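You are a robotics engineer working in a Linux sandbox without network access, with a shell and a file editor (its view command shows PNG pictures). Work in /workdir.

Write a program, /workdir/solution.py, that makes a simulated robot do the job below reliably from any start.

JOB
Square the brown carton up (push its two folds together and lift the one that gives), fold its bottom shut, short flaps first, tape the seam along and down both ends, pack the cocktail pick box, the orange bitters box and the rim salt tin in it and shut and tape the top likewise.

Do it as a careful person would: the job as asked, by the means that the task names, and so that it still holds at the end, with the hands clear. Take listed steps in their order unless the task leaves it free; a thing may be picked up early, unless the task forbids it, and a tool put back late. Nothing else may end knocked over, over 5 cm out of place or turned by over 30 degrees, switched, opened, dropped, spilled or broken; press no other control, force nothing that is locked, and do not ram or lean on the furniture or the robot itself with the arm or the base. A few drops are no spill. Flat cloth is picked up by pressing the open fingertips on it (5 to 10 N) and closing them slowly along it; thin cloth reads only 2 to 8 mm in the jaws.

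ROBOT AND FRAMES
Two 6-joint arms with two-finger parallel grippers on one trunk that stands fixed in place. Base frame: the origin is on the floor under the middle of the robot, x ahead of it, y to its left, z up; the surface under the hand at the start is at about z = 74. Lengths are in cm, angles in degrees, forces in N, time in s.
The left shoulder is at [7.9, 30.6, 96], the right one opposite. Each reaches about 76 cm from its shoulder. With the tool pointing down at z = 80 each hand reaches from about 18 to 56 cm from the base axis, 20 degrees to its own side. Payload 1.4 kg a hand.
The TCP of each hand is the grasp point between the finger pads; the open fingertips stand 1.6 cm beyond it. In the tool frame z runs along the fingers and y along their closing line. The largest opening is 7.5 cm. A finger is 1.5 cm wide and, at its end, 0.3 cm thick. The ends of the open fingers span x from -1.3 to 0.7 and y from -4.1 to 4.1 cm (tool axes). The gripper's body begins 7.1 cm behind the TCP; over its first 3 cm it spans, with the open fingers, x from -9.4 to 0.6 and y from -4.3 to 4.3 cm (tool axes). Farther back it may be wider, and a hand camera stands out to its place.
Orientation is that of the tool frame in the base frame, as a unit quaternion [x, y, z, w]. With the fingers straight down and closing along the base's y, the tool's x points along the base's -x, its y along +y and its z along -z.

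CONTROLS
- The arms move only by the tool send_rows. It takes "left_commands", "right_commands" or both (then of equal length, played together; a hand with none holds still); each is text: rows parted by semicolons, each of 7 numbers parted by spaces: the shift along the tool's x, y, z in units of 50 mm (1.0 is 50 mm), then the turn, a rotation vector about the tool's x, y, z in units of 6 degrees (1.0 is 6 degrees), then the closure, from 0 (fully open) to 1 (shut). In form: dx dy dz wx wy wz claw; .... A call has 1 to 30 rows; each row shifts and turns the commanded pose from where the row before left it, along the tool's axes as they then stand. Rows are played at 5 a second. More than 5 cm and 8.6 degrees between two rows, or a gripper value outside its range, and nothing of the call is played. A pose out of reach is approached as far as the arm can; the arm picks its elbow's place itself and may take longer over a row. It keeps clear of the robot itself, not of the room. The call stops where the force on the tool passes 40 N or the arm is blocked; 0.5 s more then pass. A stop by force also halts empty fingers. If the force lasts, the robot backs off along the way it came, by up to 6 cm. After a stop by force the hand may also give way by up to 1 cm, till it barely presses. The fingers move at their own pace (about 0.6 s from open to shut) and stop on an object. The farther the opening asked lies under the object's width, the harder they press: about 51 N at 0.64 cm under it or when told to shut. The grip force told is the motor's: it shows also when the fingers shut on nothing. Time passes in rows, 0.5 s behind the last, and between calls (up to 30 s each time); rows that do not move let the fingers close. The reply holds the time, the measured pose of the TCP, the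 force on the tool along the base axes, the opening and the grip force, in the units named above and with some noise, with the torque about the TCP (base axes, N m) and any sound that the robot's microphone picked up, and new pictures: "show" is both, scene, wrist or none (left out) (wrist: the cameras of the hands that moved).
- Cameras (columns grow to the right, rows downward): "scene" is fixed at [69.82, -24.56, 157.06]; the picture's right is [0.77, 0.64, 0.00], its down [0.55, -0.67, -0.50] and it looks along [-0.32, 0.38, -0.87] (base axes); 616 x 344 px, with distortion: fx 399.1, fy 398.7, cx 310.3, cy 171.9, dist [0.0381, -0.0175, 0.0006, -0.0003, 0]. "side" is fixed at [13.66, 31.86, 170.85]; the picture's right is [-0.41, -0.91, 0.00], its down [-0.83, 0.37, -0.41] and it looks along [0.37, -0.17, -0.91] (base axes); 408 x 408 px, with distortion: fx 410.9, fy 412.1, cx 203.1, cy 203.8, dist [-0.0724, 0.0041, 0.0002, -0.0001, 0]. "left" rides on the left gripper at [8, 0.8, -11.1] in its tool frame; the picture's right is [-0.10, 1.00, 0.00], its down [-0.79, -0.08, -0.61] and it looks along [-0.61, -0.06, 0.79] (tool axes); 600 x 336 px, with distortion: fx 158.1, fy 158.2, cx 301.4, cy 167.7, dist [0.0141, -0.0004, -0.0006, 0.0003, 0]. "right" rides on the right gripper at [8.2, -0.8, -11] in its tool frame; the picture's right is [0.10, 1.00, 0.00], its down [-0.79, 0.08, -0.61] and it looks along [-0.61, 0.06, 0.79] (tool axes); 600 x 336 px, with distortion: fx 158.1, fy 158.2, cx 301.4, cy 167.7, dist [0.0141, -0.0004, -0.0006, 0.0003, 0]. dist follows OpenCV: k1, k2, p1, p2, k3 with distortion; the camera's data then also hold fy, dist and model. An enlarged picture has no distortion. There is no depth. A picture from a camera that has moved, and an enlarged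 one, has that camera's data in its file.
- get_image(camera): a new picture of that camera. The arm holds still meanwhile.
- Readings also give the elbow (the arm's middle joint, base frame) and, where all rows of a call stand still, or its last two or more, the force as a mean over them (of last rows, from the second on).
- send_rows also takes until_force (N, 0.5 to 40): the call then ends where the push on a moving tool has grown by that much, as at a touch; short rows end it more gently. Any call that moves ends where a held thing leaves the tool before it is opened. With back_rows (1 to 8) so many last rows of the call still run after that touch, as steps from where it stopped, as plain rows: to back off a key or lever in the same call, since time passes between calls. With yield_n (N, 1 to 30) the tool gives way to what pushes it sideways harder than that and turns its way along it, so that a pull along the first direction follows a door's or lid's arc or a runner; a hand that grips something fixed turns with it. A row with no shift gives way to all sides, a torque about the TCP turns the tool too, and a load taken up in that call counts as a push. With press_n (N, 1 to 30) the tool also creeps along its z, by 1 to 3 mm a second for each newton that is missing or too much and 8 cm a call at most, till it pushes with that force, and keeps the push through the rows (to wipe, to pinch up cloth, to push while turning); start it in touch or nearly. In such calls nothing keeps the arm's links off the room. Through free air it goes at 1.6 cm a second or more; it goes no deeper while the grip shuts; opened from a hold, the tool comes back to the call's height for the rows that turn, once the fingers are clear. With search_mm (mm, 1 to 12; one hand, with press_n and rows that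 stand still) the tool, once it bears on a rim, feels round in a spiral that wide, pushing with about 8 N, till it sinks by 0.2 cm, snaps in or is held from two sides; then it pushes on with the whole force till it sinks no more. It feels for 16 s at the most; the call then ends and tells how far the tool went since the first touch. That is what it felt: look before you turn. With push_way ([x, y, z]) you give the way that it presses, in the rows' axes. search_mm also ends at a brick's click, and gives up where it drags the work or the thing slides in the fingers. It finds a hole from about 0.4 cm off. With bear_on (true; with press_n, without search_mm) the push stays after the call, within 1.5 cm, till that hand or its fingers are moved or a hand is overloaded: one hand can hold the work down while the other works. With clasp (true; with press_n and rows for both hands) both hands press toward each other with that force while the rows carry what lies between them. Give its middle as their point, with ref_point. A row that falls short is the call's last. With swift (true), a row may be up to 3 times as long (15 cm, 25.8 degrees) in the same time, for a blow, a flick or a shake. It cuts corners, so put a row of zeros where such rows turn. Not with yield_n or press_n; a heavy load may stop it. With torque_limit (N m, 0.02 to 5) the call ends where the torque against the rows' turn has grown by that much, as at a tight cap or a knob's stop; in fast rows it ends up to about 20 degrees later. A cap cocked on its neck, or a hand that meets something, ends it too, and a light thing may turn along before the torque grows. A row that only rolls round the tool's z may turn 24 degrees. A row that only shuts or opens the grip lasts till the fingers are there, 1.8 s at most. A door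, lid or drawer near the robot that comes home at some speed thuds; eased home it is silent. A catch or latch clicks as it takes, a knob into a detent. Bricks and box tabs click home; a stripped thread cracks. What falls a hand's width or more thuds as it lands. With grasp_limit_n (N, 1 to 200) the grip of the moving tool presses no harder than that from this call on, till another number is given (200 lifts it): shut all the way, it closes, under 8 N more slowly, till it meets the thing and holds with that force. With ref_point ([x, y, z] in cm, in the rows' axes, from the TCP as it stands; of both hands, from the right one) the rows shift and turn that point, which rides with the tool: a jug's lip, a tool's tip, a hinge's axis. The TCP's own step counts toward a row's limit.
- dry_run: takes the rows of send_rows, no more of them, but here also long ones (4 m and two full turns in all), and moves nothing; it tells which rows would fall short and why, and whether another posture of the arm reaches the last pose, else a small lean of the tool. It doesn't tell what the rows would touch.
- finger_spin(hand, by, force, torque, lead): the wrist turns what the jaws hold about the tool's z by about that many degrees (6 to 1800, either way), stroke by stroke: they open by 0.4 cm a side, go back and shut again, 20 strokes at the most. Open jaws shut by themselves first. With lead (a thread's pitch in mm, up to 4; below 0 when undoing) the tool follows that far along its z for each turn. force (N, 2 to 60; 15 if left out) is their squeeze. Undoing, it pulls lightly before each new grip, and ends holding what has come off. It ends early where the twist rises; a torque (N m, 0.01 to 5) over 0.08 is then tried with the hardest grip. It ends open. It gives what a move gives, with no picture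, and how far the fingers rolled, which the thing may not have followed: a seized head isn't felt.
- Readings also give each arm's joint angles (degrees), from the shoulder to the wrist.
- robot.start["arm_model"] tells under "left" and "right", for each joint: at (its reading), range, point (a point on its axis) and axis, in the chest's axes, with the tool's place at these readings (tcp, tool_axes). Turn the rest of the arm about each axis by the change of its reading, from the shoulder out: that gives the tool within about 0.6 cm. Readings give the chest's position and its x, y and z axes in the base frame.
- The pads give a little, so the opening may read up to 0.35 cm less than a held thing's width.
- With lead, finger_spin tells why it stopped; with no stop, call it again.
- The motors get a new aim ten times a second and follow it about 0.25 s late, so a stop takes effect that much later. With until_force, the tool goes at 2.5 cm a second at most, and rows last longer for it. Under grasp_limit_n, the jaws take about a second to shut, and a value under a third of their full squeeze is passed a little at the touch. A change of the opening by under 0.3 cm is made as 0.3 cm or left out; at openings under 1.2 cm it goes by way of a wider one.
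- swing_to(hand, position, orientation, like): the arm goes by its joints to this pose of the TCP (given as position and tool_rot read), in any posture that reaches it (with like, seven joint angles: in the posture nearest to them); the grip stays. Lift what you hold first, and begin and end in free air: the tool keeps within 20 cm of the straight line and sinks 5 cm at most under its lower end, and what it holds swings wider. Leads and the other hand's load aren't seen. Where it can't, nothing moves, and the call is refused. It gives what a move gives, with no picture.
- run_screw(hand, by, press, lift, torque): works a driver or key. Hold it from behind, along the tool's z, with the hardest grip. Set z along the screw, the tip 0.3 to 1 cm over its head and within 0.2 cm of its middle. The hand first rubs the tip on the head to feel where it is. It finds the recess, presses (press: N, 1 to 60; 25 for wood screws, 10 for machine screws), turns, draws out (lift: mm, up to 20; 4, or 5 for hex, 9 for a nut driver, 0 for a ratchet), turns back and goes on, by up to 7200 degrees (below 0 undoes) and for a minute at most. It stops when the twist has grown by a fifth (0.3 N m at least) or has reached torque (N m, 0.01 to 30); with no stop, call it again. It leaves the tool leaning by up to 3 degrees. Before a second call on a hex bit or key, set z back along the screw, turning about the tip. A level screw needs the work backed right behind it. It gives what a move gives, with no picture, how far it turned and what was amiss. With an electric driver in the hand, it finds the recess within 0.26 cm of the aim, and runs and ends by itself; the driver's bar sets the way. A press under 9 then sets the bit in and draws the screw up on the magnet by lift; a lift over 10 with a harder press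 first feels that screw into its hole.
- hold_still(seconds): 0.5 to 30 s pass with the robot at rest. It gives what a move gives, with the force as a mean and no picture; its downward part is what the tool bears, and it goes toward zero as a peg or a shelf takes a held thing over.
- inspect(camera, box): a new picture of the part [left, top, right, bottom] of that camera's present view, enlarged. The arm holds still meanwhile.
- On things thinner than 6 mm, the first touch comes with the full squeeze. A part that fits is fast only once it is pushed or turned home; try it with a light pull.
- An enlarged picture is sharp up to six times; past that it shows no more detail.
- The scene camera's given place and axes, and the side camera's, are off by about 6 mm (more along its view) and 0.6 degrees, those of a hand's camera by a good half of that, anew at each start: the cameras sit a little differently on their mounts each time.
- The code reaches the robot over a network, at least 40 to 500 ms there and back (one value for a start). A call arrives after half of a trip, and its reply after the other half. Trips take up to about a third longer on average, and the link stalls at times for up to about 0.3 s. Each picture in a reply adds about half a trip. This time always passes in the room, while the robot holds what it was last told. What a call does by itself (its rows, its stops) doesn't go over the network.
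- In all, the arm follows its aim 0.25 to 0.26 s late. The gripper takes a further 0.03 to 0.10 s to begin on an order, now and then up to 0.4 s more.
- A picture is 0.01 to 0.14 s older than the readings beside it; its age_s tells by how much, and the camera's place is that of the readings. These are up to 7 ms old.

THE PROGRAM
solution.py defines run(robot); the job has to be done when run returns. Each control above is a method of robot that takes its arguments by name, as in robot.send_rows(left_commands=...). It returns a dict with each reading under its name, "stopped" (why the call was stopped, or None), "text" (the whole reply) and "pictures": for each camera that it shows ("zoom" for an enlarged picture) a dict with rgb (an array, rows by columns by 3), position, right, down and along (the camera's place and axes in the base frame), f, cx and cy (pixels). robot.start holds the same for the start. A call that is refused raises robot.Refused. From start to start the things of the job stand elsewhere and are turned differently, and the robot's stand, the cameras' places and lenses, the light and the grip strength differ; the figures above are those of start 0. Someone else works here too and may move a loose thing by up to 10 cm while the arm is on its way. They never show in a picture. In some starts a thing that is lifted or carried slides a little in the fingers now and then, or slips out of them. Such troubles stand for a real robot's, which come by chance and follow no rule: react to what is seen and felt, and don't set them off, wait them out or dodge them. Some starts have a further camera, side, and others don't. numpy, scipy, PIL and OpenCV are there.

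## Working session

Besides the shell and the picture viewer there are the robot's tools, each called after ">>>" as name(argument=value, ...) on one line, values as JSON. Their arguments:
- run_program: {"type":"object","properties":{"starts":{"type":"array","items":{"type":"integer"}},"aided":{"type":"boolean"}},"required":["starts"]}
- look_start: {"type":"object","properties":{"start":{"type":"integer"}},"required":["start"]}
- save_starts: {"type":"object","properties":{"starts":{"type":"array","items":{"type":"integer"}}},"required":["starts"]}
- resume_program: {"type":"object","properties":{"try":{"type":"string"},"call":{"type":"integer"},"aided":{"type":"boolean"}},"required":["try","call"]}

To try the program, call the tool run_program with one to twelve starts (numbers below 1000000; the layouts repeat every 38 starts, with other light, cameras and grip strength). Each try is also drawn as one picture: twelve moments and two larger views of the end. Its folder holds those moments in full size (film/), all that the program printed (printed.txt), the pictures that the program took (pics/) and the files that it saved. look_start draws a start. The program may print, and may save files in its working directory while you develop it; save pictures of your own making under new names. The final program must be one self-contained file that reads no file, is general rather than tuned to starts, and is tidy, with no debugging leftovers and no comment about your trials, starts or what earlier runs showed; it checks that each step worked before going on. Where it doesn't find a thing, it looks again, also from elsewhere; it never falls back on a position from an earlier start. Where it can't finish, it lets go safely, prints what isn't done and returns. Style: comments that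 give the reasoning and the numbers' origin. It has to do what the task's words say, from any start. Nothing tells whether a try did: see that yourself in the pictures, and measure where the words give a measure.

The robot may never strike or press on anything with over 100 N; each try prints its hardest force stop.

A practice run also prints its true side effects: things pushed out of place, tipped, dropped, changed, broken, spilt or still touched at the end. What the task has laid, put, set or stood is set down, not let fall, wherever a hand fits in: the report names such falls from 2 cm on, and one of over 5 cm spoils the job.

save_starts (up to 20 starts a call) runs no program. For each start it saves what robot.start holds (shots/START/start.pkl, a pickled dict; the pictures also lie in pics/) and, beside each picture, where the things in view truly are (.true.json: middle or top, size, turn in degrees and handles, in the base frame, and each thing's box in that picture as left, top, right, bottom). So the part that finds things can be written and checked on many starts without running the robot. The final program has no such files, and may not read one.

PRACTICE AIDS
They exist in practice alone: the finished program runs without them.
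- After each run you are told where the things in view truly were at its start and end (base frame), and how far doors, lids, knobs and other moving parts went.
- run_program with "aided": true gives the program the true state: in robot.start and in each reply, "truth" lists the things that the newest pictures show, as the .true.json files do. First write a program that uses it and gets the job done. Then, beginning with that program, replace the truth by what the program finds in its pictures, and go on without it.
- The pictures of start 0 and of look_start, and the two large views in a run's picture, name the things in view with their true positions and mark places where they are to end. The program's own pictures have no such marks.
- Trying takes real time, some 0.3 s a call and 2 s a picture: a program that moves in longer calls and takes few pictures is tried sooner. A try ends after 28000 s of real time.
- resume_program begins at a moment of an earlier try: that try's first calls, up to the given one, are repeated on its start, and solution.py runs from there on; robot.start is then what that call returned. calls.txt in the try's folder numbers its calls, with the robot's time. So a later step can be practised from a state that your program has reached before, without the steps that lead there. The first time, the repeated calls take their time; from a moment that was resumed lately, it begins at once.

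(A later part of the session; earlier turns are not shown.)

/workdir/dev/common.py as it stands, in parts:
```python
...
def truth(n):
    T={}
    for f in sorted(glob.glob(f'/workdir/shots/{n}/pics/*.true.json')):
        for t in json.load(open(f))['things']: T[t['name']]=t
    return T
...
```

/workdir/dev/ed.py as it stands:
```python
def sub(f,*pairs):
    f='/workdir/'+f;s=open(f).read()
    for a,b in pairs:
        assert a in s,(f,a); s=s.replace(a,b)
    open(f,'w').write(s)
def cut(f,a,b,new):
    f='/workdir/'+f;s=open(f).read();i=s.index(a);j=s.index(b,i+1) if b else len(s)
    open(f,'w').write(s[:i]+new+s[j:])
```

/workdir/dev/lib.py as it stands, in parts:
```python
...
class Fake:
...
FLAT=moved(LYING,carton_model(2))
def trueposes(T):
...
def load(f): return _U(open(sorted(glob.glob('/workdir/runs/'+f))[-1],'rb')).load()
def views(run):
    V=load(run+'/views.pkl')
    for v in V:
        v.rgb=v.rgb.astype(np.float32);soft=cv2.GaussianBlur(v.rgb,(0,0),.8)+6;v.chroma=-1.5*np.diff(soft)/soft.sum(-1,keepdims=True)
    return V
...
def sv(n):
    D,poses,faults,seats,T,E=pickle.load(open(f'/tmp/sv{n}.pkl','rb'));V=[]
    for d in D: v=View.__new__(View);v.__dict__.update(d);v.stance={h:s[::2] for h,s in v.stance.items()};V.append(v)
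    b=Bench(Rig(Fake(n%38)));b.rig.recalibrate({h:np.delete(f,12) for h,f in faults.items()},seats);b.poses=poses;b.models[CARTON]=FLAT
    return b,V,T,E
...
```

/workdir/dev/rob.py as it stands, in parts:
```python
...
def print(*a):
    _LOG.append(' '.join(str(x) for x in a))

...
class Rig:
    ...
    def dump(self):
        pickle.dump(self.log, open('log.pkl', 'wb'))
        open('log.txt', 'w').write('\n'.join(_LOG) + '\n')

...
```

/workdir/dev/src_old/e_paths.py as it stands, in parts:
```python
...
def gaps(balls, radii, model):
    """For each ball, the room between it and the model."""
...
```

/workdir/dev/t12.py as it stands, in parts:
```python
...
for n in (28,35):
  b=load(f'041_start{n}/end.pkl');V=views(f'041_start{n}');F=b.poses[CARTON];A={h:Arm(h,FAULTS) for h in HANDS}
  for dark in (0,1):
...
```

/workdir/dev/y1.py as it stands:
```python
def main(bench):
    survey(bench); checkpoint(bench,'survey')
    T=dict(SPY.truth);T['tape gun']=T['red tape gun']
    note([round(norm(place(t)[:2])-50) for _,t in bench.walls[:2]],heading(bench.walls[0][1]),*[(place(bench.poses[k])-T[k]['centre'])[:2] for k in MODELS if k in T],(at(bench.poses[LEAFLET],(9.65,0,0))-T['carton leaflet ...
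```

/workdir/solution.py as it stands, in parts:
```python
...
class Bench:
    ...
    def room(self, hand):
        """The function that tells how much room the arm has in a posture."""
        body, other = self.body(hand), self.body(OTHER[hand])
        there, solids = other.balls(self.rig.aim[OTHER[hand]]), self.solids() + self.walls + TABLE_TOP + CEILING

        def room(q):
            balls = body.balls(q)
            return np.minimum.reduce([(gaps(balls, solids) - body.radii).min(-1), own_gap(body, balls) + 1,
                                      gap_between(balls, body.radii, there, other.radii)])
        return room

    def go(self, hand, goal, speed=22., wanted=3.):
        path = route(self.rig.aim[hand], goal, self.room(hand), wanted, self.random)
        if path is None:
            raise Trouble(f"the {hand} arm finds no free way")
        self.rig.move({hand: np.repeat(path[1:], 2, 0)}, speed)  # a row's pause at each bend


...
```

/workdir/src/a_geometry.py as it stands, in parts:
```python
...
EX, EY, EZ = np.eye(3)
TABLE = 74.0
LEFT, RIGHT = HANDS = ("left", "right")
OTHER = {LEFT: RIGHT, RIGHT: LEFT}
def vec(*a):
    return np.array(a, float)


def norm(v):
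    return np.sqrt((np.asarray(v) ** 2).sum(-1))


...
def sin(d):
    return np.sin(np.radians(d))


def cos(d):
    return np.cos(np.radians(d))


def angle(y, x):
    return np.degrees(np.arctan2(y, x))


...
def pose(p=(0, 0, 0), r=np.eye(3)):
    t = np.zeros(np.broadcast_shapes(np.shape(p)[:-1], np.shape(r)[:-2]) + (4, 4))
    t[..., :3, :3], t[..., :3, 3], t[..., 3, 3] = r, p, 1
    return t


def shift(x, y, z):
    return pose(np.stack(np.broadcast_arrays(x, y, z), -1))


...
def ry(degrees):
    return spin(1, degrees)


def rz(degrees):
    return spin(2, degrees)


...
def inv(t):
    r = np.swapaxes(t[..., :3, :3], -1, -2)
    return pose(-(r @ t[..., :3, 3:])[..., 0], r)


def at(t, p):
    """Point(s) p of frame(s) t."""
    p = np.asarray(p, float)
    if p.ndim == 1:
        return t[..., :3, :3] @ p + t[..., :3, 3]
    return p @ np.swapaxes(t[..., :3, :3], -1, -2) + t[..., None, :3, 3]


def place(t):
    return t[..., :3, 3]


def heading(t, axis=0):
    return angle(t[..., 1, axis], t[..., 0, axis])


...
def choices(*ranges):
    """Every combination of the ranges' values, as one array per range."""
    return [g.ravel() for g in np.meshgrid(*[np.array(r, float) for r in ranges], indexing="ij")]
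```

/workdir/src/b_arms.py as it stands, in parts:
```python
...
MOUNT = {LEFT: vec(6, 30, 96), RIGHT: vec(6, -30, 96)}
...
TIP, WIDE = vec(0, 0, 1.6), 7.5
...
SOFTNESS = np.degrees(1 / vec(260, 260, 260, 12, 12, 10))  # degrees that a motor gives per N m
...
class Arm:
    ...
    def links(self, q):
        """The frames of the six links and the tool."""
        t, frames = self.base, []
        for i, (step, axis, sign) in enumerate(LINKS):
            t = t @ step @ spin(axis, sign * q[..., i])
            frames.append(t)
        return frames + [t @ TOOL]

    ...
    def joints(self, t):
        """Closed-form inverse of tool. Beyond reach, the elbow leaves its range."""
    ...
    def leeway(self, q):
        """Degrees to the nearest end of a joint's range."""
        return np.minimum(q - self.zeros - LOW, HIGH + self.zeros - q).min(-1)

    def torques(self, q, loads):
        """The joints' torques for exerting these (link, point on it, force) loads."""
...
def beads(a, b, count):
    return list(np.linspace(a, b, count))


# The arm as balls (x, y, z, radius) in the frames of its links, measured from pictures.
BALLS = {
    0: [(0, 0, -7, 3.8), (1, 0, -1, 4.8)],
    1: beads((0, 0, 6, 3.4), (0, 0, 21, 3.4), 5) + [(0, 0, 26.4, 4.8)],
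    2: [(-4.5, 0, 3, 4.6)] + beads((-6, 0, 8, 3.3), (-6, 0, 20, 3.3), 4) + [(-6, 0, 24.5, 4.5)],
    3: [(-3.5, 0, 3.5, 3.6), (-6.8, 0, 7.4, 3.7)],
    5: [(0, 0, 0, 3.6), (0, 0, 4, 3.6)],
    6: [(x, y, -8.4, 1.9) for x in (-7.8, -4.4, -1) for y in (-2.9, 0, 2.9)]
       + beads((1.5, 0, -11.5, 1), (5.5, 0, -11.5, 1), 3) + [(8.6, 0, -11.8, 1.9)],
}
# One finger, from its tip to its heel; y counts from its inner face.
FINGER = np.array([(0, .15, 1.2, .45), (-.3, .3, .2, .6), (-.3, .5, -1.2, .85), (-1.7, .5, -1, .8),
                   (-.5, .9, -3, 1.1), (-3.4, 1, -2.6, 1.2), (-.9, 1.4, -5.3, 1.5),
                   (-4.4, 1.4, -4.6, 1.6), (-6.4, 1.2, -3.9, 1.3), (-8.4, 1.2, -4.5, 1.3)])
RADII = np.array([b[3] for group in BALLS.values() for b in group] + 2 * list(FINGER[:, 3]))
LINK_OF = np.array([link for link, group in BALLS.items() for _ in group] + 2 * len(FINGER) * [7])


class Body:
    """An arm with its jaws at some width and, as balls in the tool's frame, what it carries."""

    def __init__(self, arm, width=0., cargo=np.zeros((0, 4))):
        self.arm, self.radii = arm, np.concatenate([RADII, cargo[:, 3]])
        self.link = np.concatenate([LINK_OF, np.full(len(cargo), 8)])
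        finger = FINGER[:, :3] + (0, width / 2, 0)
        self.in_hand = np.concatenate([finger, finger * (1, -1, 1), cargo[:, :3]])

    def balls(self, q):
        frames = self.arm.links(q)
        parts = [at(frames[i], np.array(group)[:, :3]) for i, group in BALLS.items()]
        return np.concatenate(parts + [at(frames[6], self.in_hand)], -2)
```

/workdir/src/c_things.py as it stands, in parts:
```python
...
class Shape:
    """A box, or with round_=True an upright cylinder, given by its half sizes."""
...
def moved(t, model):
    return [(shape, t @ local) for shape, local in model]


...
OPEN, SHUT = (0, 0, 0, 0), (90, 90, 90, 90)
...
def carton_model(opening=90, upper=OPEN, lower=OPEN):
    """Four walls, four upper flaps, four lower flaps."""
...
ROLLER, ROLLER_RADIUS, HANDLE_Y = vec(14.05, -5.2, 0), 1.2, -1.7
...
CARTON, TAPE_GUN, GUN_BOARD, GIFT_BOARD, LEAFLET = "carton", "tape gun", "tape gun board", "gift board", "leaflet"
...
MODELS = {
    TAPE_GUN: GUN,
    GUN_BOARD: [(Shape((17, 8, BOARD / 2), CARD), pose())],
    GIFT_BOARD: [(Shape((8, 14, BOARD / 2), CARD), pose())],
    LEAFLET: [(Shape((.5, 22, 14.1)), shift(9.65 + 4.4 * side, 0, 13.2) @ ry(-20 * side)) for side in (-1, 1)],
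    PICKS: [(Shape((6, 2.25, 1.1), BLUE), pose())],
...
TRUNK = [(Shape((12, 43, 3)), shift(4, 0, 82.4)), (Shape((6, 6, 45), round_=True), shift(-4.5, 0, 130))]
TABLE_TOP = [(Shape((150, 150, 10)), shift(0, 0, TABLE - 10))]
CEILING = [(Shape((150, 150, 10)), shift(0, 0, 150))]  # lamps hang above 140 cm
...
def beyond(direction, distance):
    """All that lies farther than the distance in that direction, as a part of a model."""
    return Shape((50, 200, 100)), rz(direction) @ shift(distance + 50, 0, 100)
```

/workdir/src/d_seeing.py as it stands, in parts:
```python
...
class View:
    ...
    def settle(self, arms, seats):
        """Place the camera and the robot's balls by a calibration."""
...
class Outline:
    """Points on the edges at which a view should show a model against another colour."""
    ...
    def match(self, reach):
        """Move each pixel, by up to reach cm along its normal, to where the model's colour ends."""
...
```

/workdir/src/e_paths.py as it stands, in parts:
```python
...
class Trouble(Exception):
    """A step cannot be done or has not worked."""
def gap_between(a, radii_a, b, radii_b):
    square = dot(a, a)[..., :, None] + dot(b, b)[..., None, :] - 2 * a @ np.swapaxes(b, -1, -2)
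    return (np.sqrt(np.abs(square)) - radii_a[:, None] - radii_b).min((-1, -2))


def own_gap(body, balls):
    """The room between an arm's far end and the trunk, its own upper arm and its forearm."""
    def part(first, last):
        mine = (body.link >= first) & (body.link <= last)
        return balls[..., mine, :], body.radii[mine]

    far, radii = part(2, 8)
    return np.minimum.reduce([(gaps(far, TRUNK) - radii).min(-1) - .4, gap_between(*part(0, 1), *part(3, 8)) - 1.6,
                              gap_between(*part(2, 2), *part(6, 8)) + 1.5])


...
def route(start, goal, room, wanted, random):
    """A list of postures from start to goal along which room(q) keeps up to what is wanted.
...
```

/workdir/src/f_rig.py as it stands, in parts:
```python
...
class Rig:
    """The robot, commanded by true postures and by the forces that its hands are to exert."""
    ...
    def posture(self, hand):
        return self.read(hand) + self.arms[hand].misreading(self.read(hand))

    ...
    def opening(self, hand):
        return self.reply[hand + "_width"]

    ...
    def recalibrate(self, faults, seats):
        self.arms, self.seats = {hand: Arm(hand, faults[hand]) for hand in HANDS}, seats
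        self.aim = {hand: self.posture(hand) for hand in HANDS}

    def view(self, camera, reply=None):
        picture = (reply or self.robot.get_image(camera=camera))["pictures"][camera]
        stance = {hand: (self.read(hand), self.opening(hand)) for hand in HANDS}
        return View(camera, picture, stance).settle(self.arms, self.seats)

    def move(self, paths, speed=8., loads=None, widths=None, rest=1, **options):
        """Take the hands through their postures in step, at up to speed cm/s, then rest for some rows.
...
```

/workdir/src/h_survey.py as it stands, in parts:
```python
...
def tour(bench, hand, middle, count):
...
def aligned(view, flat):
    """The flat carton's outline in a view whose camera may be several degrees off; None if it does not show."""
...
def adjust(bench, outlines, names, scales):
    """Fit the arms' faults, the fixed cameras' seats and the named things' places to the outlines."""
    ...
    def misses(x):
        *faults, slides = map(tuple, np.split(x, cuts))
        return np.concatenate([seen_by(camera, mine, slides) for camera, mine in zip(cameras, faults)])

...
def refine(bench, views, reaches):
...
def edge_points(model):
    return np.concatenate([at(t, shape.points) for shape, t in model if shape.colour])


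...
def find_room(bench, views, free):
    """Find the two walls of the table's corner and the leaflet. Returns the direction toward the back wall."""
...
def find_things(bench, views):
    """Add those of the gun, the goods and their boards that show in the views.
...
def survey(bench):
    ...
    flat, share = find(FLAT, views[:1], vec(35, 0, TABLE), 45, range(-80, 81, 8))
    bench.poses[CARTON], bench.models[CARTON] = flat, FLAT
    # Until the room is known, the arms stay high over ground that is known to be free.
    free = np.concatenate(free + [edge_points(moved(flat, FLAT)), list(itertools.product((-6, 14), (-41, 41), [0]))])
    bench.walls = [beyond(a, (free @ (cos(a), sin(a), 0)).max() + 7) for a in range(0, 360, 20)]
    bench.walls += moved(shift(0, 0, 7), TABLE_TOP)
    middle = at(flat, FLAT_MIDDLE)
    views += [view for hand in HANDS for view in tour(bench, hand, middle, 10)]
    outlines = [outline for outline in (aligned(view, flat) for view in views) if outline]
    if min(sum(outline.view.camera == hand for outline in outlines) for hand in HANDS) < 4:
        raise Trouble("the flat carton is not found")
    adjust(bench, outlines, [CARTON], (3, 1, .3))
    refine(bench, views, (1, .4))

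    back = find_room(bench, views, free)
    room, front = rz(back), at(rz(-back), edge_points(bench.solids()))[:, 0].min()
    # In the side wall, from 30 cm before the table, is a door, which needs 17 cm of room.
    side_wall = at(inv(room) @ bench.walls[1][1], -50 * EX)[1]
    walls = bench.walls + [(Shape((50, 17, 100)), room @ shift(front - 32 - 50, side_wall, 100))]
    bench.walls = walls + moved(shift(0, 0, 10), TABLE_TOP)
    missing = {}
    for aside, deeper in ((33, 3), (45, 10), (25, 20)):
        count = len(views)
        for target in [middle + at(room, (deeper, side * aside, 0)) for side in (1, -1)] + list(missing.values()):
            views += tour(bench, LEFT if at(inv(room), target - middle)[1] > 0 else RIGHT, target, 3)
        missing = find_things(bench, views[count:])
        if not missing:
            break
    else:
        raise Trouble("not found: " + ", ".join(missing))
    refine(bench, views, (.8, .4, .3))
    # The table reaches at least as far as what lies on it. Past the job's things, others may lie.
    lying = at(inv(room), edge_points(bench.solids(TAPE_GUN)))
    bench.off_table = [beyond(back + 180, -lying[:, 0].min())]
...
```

```bash
cd /workdir/dev; python3 - <<'E'
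from ed import *
cut('src/b_arms.py','# The arm as balls',None,'''# The arm as balls (x, y, z, radius) in the frames of its links, measured from pictures.
ARM_BALLS = [np.array(balls) for balls in (
    [(0, 0, -7, 3.8), (1, 0, -1, 4.8)],
    beads((0, 0, 6, 3.4), (0, 0, 21, 3.4), 5) + [(0, 0, 26.4, 4.8)],
    [(-4.5, 0, 3, 4.6)] + beads((-6, 0, 8, 3.3), (-6, 0, 20, 3.3), 4) + [(-6, 0, 24.5, 4.5)],
    [(-3.5, 0, 3.5, 3.6), (-6.8, 0, 7.4, 3.7)])]
# In the tool's frame: the wrist, the gripper's body with its camera, and one finger from its
# tip to its heel, with y counted from its inner face.
WRIST = [(-4.4, 0, -16.6, 3.6), (-4.4, 0, -12.6, 3.6)]
PALM = ([(x, y, -8.4, 1.9) for x in (-7.8, -4.4, -1) for y in (-2.9, 0, 2.9)]
        + beads((1.5, 0, -11.5, 1), (5.5, 0, -11.5, 1), 3) + [(8.6, 0, -11.8, 1.9)])
FINGER = np.array([(0, .15, 1.2, .45), (-.3, .3, .2, .6), (-.3, .5, -1.2, .85), (-1.7, .5, -1, .8),
                   (-.5, .9, -3, 1.1), (-3.4, 1, -2.6, 1.2), (-.9, 1.4, -5.3, 1.5),
                   (-4.4, 1.4, -4.6, 1.6), (-6.4, 1.2, -3.9, 1.3), (-8.4, 1.2, -4.5, 1.3)])
PARTS = ARM_BALLS + [WRIST, PALM, FINGER, FINGER * (1, -1, 1, 1)]
PART_OF = np.repeat(range(len(PARTS)), [len(part) for part in PARTS])
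RADII, HAND = np.concatenate(PARTS)[:, 3], np.concatenate(PARTS[4:])
NOTHING = np.zeros((0, 4))


def hand_balls(width):
    side = (1. * (PART_OF == 6) - (PART_OF == 7))[PART_OF >= 4]
    return HAND[:, :3] + np.multiply.outer(width, side)[..., None] / 2 * EY


class Body:
    """An arm with its jaws at some width and, as balls in the tool's frame, what it carries."""

    def __init__(self, arm, width=0., cargo=NOTHING):
        self.arm, self.hand, self.cargo = arm, hand_balls(width), cargo[:, :3]
        self.radii = np.concatenate([RADII, cargo[:, 3]])
        self.part = np.concatenate([PART_OF, np.full(len(cargo), 8)])

    def balls(self, q):
        frames = self.arm.links(q)
        return np.concatenate([at(frame, balls[:, :3]) for frame, balls in zip(frames, ARM_BALLS)]
                              + [at(frames[6], self.hand), at(frames[6], self.cargo)], -2)
''')
sub('src/e_paths.py',("(body.link >= first) & (body.link <= last)","(body.part >= first) & (body.part <= last)"),("*part(6, 8)) + 1.5","*part(5, 8)) + 1.5"))
sub('src/h_survey.py',('''    outlines = [outline for outline in (aligned(view, flat) for view in views) if outline]
    if min(sum(outline.view.camera == hand for outline in outlines) for hand in HANDS) < 4:
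        raise Trouble("the flat carton is not found")
    adjust(bench, outlines, [CARTON], (3, 1, .3))
    refine(bench, views, (1, .4))
''','''    outlines = [outline for outline in (aligned(view, flat) for view in views) if outline]
    for hand in 2 * HANDS:
        if sum(outline.view.camera == hand for outline in outlines) < 5:
            views += (more := tour(bench, hand, middle, 6))
            outlines += [outline for outline in (aligned(view, flat) for view in more) if outline]
    if min(sum(outline.view.camera == hand for outline in outlines) for hand in HANDS) < 3:
        raise Trouble("the flat carton is not found")
    adjust(bench, outlines, [CARTON], (3, 1, .3))
    refine(bench, views, (1.5, 1, .4))
'''),("find_things(bench, views[count:])","find_things(bench, views[:22:3] + views[count:])"))
E
cat > ../src/g_bench.py <<'E'


# ---------------------------------------------------------------- the workbench

# Drawn back over their shoulders, the arms hide little of the table.
PARKED = vec(-8, -25, 112, 62, 0, 0)
# The room that a ball likes to have: little at a fingertip, whose place is known best.
ROOM = np.concatenate([np.full((PART_OF < 4).sum(), 2.), np.clip(.3 + .1 * norm(HAND[:, :3] - TIP), 0, 1.5)])
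ENOUGH = .2  # the least share of the room and the leeway it likes with which a move is made


def aligned_to(x, z):
    """The turn that takes a tool's x and z to these directions."""
    return pose(r=np.column_stack([x, np.cross(z, x), z]))


DOWN = aligned_to(-EX, -EZ)


def table_of(steps):
    """A list over steps of poses over options, as one table [option, step]."""
    return np.stack(np.broadcast_arrays(*steps), -3).reshape(-1, len(steps), 4, 4)


class Stroke:
    """The ways in which a hand might do its part of a step, in the frame of the thing it works on.

    tools[option, step] are the hand's poses, and for each step there is the thing's model, the
    jaws' opening and the force that the point touch exerts. So many balls of each finger as
    touching says may meet the thing and the table. liking ranks options that all have room.
    """

    def __init__(self, tools, scenes, widths=0., forces=(0, 0, 0), touch=TIP, touching=2, liking=0., cargo=NOTHING):
        options, steps = tools.shape[:2]
        self.widths, self.forces = np.zeros(steps) + widths, np.zeros((steps, 3)) + forces
        self.scenes, self.touch, self.cargo = scenes, touch, cargo
        self.shy = np.ones(len(RADII) + len(cargo), bool)
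        self.shy[len(RADII):] = False
        for finger in (6, 7):
            self.shy[np.flatnonzero(PART_OF == finger)[:touching]] = False
        mine = np.flatnonzero(PART_OF >= 4)
        merit = np.ones(options)
        for step in np.random.default_rng(0).permutation(steps):
            left = merit > ENOUGH
            room = gaps(at(tools[left, step], hand_balls(self.widths[step])), scenes[step]) - HAND[:, 3]
            merit[left] = np.minimum(merit[left], (room / ROOM[mine])[:, self.shy[mine]].min(1))
        keep = merit > ENOUGH
        self.tools, self.merit, self.liking = tools[keep], merit[keep], (np.zeros(options) + liking)[keep]


class Plan:
    """One option of a stroke, for one arm, with the thing in the given frame (or frames, step by step)."""

    def __init__(self, hand, stroke, option, frames, merit, balls):
        self.hand, self.stroke, self.tools, self.merit = hand, stroke, stroke.tools[option], merit
        self.frames = np.broadcast_to(frames, self.tools.shape)
        self.liking, self.balls, self.radii = stroke.liking[option], balls, np.append(RADII, stroke.cargo[:, 3])


def best_pair(plans, others):
    """The best two plans, for different hands, that can be played together, and their merit."""
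    best = -1, -1, ()
    if plans and others:
        balls = np.array([other.balls for other in others], np.float32)
        merits, likings = np.array([(other.merit, other.liking) for other in others]).T
        for plan in plans:
            hopeful = np.flatnonzero(np.minimum(plan.merit, merits) + plan.liking + likings > best[0] + .02)
            if len(hopeful):
                apart = gap_between(np.float32(plan.balls), plan.radii, balls[hopeful], others[0].radii).min(1)
                merit = np.minimum(np.minimum(plan.merit, merits[hopeful]), (apart - 1) / 2.5)
                score = np.where(merit > ENOUGH, merit + plan.liking + likings[hopeful], -1)
                if score.max() > best[0]:
                    best = score.max(), merit[score.argmax()], (plan, others[hopeful[score.argmax()]])
    return best[1:]


class Bench:
    """What stands where, and how the hands move among it."""

    def __init__(self, rig):
        self.rig, self.random = rig, np.random.default_rng(0)
        self.poses, self.models, self.walls, self.off_table = {}, dict(MODELS), [], []
        self.cargo = {hand: NOTHING for hand in HANDS}

    def solids(self, *left_out):
        return [part for name, t in self.poses.items() if name not in left_out for part in moved(t, self.models[name])]

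    def body(self, hand):
        return Body(self.rig.arms[hand], self.rig.opening(hand), self.cargo[hand])

    def plans(self, hand, stroke, frames, things=(CARTON,), most=120):
        """The stroke's options that the arm can follow, best first. The things are those it works with."""
        arm = self.rig.arms[hand]
        frames = np.broadcast_to(frames, stroke.tools.shape[1:])
        some = np.unique(np.linspace(0, len(frames) - 1, 6).round().astype(int))
        options = np.arange(len(stroke.tools))
        for step in some[[0, -1]]:
            options = options[arm.leeway(arm.joints(frames[step] @ stroke.tools[options, step])) > 8 * ENOUGH]
        q = arm.joints(frames @ stroke.tools[options])
        merit = np.minimum(stroke.merit[options], arm.leeway(q).min(1) / 8)
        merit[(np.abs(np.diff(q, axis=1)) > 40).any((1, 2))] = 0
        picks = np.argsort(-merit - stroke.liking[options] - .3 * self.random.random(len(q)))
        picks = picks[merit[picks] > ENOUGH][:most]
        if not len(picks):
            return []
        q, options = q[picks], options[picks]
        forces = (frames[:, :3, :3] @ stroke.forces[..., None])[..., 0]
        led = q + arm.torques(q, [(6, stroke.touch, forces)]) * (SOFTNESS + arm.flex)
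        body = Body(arm, stroke.widths[some], stroke.cargo)
        balls = body.balls(q[:, some])
        room = gaps(balls, self.solids(*things) + self.walls + CEILING)
        room[..., stroke.shy] = np.minimum(room, balls[..., 2] - TABLE)[..., stroke.shy]
        for i in {0, len(some) // 2, len(some) - 1}:
            thing = moved(frames[some[i]], stroke.scenes[some[i]])
            room[:, i, body.part < 4] = np.minimum(room[:, i, body.part < 4], gaps(balls[:, i, body.part < 4], thing))
        room = (room - body.radii) / np.append(ROOM, np.ones(len(stroke.cargo)))
        merit = np.minimum.reduce([merit[picks], (arm.leeway(led).min(1) + 3) / 8, room[..., body.part > 0].min((1, 2)),
                                   own_gap(body, balls).min(1) / 2.5])
        return [Plan(hand, stroke, options[i], frames, merit[i], balls[i])
                for i in np.argsort(-merit - stroke.liking[options]) if merit[i] > ENOUGH]

    def room(self, hand):
        """The function that tells how much room the arm has in a posture."""
        body, other = self.body(hand), self.body(OTHER[hand])
        there, solids = other.balls(self.rig.aim[OTHER[hand]]), self.solids() + self.walls + TABLE_TOP + CEILING

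        def room(q):
            balls = body.balls(q)
            return np.minimum.reduce([(gaps(balls, solids) - body.radii)[..., body.part > 0].min(-1), own_gap(body, balls) + 1,
                                      gap_between(balls, body.radii, there, other.radii)])
        return room

    def go(self, hand, goal, speed=22., wanted=3.):
        if np.abs(goal - self.rig.aim[hand]).max() < .05:
            return
        path = route(self.rig.aim[hand], goal, self.room(hand), wanted, self.random)
        if path is None:
            raise Trouble(f"the {hand} arm finds no free way")
        self.rig.move({hand: np.repeat(path[1:], 2, 0)}, speed)  # a row's pause at each bend

    def grip(self, widths, **options):
        widths = {hand: width for hand, width in widths.items() if abs(width - self.rig.width[hand]) > .01}
        if widths:
            self.rig.move({hand: [self.rig.aim[hand]] for hand in widths}, widths=widths, rest=4, **options)

    def postures(self, plan):
        return self.rig.arms[plan.hand].joints(plan.frames @ plan.tools)

    def stand_by(self, hand, plan=None):
        """Draw the arm back, out of the plan's way, with its camera toward the carton as far as may be."""
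        toward = angle(*(place(self.poses[CARTON]) - MOUNT[hand])[1::-1])
        turns = np.arange(0, 130, 10) * (1 if hand == LEFT else -1)
        q = PARKED + np.outer(toward - PARKED[0] + turns, np.eye(6)[0])
        body, room = self.body(hand), self.room(hand)(q)
        if plan:
            room = np.minimum(room, gap_between(body.balls(q)[:, None], body.radii, plan.balls, plan.radii).min(1) / 2)
        self.go(hand, q[np.minimum(room, 3.5).argmax()])

    def ready(self, *plans):
        """Bring the hands to the beginnings of their plans, and an idle hand out of the way."""
        self.grip({plan.hand: plan.stroke.widths[0] for plan in plans if plan.stroke.widths[0] < self.rig.width[plan.hand]})
        first = plans[0]
        other = self.body(OTHER[first.hand])
        if gap_between(first.balls, first.radii, other.balls(self.rig.aim[other.arm.hand]), other.radii).min() < 5:
            self.stand_by(other.arm.hand, first)
        for plan in plans:
            self.go(plan.hand, self.postures(plan)[0])
        self.grip({plan.hand: plan.stroke.widths[0] for plan in plans})

    def play(self, plans, first=1, last=None, speed=5., **options):
        """Play the plans' steps from first to before last."""
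        part = slice(first, last)
        forces = {plan: (plan.frames[:, :3, :3] @ plan.stroke.forces[..., None])[part, :, 0] for plan in plans}
        self.rig.move({plan.hand: self.postures(plan)[part] for plan in plans}, speed,
                      {plan.hand: [(plan.stroke.touch, forces[plan])] for plan in plans},
                      {plan.hand: plan.stroke.widths[part] for plan in plans}, **options)
E
cat > t13.py <<'E'
# offline remainder of the survey -> /tmp/bN.pkl
from lib import *
import sys
def finish(n,b,V,T):
    F=b.poses[CARTON];b.poses={CARTON:F}
    free=np.concatenate([edge_points(b.solids()),list(itertools.product((-6, 14), (-41, 41), [0]))])
    back=find_room(b,V,free)
    room, front = rz(back), at(rz(-back), edge_points(b.solids()))[:, 0].min()
    side_wall = at(inv(room) @ b.walls[1][1], -50 * EX)[1]
    walls = b.walls + [(Shape((50, 17, 100)), room @ shift(front - 32 - 50, side_wall, 100))]
    P=trueposes({**truth(n),**T});e=place(P[CARTON])-place(F);b.poses.update(P)
    lying = at(inv(room), edge_points(b.solids(TAPE_GUN)))
    off = [beyond(back + 180, -lying[:, 0].min())]
    walls = walls + [(Shape((200, 50, 6)), room @ shift(0, lying[:, 1].min() - 62, TABLE + 6))]
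    print(n,back,round(side_wall),e,at(b.poses[LEAFLET],(9.65,0,0))[:2],T.get('carton leaflet',{}).get('centre'),[k for k in MODELS if k not in b.poses],flush=True)
    pickle.dump((b.poses,[(s.half,t) for s,t in walls],[(s.half,t) for s,t in off],{h:b.rig.arms[h].faults for h in HANDS}),open(f'/workdir/dev/b{n}.pkl','wb'))
if sys.argv[1]=='a':
  for n in (35,12,17,13,22,28,0):
    o=load(f'041_start{n}/end.pkl');V=views(f'041_start{n}');b=Bench(o.rig);b.poses=o.poses;b.models[CARTON]=FLAT
    if n==28:
        for v in V: v.settle(b.rig.arms,b.rig.seats)
        adjust(b,[x for x in (aligned(v,b.poses[CARTON]) for v in V) if x],[CARTON],(3,1,.3));refine(b,V,(1.5,1,.4))
        print([int(100*(abs(Outline(v,b.solids()).match(.4).misses(b.solids()))<.2).sum()/len(Outline(v,b.solids()).part)) for v in V])
    finish(n,b,V,pickle.load(open(f'/workdir/runs/041_start{n}/calls.pkl','rb'))[1])
else:
  for n in (16,9,21,7,3):
    b,V,T,E=sv(n)
    for v in V: v.settle(b.rig.arms,b.rig.seats)
    finish(n,b,V,T)
E
cat >> lib.py <<'E'
ALL=(0,7,13,17,21,22,12,16,3,9,28,35)
def bench(n):
    P,W,O,F=pickle.load(open(f'/workdir/dev/b{n}.pkl','rb'));b=Bench(Rig(Fake(n)));b.rig.recalibrate(F,b.rig.seats)
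    b.poses=P;b.models[CARTON]=FLAT;b.walls=[(Shape(h),t) for h,t in W];b.off_table=[(Shape(h),t) for h,t in O];b.rig.aim={h:PARKED for h in HANDS}
    return b
E
python3 t13.py a & python3 t13.py b; wait
```

```text
16 45 54 [-0.49 -0.02  0.  ] [61.96 62.09] [60.3, 61.3, 87.3] []
35 -45 59 [0.08 0.01 0.  ] [ 52.44 -49.72] [52.1, -49.1, 87.3] []
9 -46 56 [-0.63 -0.25  0.  ] [ 51.33 -49.82] [50.1, -49.7, 87.3] []
12 45 49 [-0.33 -0.55  0.  ] [62.67 62.53] None []
17 0 54 [ 0.76 -0.06  0.  ] [63.23 -8.67] [62.8, -10.0, 87.3] []
21 1 64 [-0.51 -0.31  0.  ] [77.65  4.85] [76.8, 4.8, 87.3] []
7 0 64 [-0.49 -0.03  0.  ] [84.23  0.67] [83.4, 0.7, 87.3] []
13 0 49 [0.14 0.03 0.  ] [ 76.65 -10.  ] [76.8, -10.2, 87.3] []
22 1 63 [-0.07 -0.02  0.  ] [93.64  4.45] [92.6, 4.6, 87.3] []
3 -45 59 [-0.35  0.05  0.  ] [ 55.53 -54.67] [56.0, -53.5, 87.3] []
[76, 91, 75, 85, 89, 58, 87, 66, 70, 64, 67, 66, 95, 94, 85, 85, 99, 94, 85, 86, 86, 84]
28 -45 59 [-0.15  0.66  0.  ] [ 71.09 -63.96] None []
0 0 64 [0.74 0.28 0.  ] [73.23 11.67] [73.6, 11.8, 87.3] []
```

```bash
cd /workdir/dev; cat > t14.py <<'E'
from lib import *
import sys
GUN_BALLS=np.array([(3.3+3*cos(a),.75+3*sin(a),-.2,2.9) for a in range(0,360,45)]+beads((-14,-1.7,0,1.7),(-4,-1.7,0,1.7),4)+[(9.5,-2,0,2.7),(13,-4.3,0,2.5)])
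SEAM=shift(0,0,5.22)@rz(90);UP=aligned_to(-EZ,EY)
def tape(H,part):
    a,b=choices((0,12,25),(-50,-60,-72))
    path=[[(-14.5,-4.7,a),(-12,-4.7,a),(-12,0,a),(-10,1.2,a),(-7,1.2,a),(-4,1.2,a)],[(6,1.2,b*.8),(10,1.2,b),(12,0,b),(12,-4.7,b),(12,-4.7,-25+0*b),(15,-3,-25+0*b)]][part]
    T=table_of([SEAM@shift(s,0,z)@ry(-p)@UP@pose(-ROLLER)@H for s,z,p in path])
    return Stroke(T[::4],[carton_model(90,SHUT)]*6,2.2,cargo=np.column_stack([at(inv(H),GUN_BALLS[:,:3]),GUN_BALLS[:,3]]))
y,p,f=choices((3,6,8),range(-60,61,15),(0,180))
H1=Stroke(table_of([shift(0,y,5.3+z)@rz(90)@ry(p)@rz(f)@DOWN@pose(-TIP) for z in (8,5,3,1,0,0)]),[carton_model(90,SHUT)]*6,6)
x,y,a,t,r=choices((-5,0,5),(-8,-2),range(0,360,30),(15,40,60),range(0,360,45))
H2=Stroke(table_of([shift(x,y,5.3+z)@rz(a)@ry(t)@rz(r)@DOWN@pose(-TIP) for z in (2,0,0,0,0,0)]),[carton_model(90,SHUT)]*6,0)
print(len(H1.tools),len(H2.tools))
G={'rev':shift(-6.5,-1.7,0)@rz(180)@DOWN,'rev20':shift(-6.5,-1.7,0)@ry(-20)@rz(180)@DOWN,'nat0':shift(-7,-1.7,0)@DOWN,'nat20':shift(-6.5,-1.7,0)@ry(-20)@DOWN,'nat40':shift(-6,-1.7,0)@ry(-40)@DOWN}
foot=np.array([(x,y,0) for x in (-7.8,0,7.8) for y in (-10.8,-5,0,5,10.8)])
for n in ALL[int(sys.argv[1])::2]:
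    b=bench(n);x,y,a=choices(range(22,62,3),range(-40,41,3),range(0,360,15));K=shift(x,y,74.5)@rz(a);t0=time.time()
    K=K[(gaps(at(K,foot),b.solids(CARTON)+b.off_table+moved(shift(0,0,-8),TRUNK[:1])).min(1)>2)];out=[]
    for g,H in G.items():
        S=[tape(H,k) for k in (0,1)];good=[]
        K2=K@shift(0,0,12.2)
        for s in S: arm=b.rig.arms[RIGHT];K2=K2[arm.leeway(arm.joints(K2[:,None,None]@s.tools)).min(2).max(1)>3] if len(K2) else K2
        n2=len(K2)
        for k in K2[np.random.permutation(n2)[:60]]:
            m=1
            for s,h in zip(S,(H1,H2)):
                p=b.plans(RIGHT,s,k);m=min(m,best_pair(p,b.plans(LEFT,h,k,most=30))[0] if p else -1)
                if m<0: break
            if m>0: good.append((round(m,1),*place(k)[:2].astype(int),round(heading(k)+90)))
        out.append('%s %d %d %s'%(g,n2,len(good),' '.join(map(str,max(good))) if good else ''))
    print(n,len(K),' | '.join(out),'%.0fs'%(time.time()-t0),flush=True)
E
python3 t14.py 0 & python3 t14.py 1; wait
```

```text
37 1240
0 920 rev 179 25 1 49 5 165 | rev20 78 9 0.9 49 -4 150 | nat0 0 0  | nat20 0 0  | nat40 0 0  4s
37 1240
7 1574 rev 260 12 1 52 -4 150 | rev20 103 6 1 46 -10 150 | nat0 0 0  | nat20 0 0  | nat40 0 0  5s
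13 1326 rev 327 16 1 43 -4 150 | rev20 185 8 1 46 -7 150 | nat0 0 0  | nat20 0 0  | nat40 0 0  3s
17 744 rev 184 3 0.7 37 -1 180 | rev20 113 0  | nat0 0 0  | nat20 0 0  | nat40 0 0  2s
21 1392 rev 227 15 1 49 -7 150 | rev20 97 5 1 46 -7 150 | nat0 0 0  | nat20 0 0  | nat40 0 0  3s
22 1040 rev 122 6 1 49 -1 165 | rev20 30 0  | nat0 0 0  | nat20 0 0  | nat40 0 0  3s
12 1286 rev 39 1 0.7 46 14 165 | rev20 5 0  | nat0 0 0  | nat20 0 0  | nat40 0 0  1s
16 1296 rev 36 0  | rev20 6 0  | nat0 0 0  | nat20 0 0  | nat40 0 0  1s
3 950 rev 255 6 1 37 -22 135 | rev20 182 3 0.4 40 -16 135 | nat0 0 0  | nat20 0 0  | nat40 0 0  1s
28 690 rev 183 0  | rev20 138 0  | nat0 0 0  | nat20 0 0  | nat40 0 0  1s
9 360 rev 98 6 1 37 -22 135 | rev20 77 1 0.6 40 -22 135 | nat0 0 0  | nat20 0 0  | nat40 0 0  2s
35 374 rev 91 6 0.9 34 -25 135 | rev20 65 2 0.5 37 -25 120 | nat0 0 0  | nat20 0 0  | nat40 0 0  2s
```

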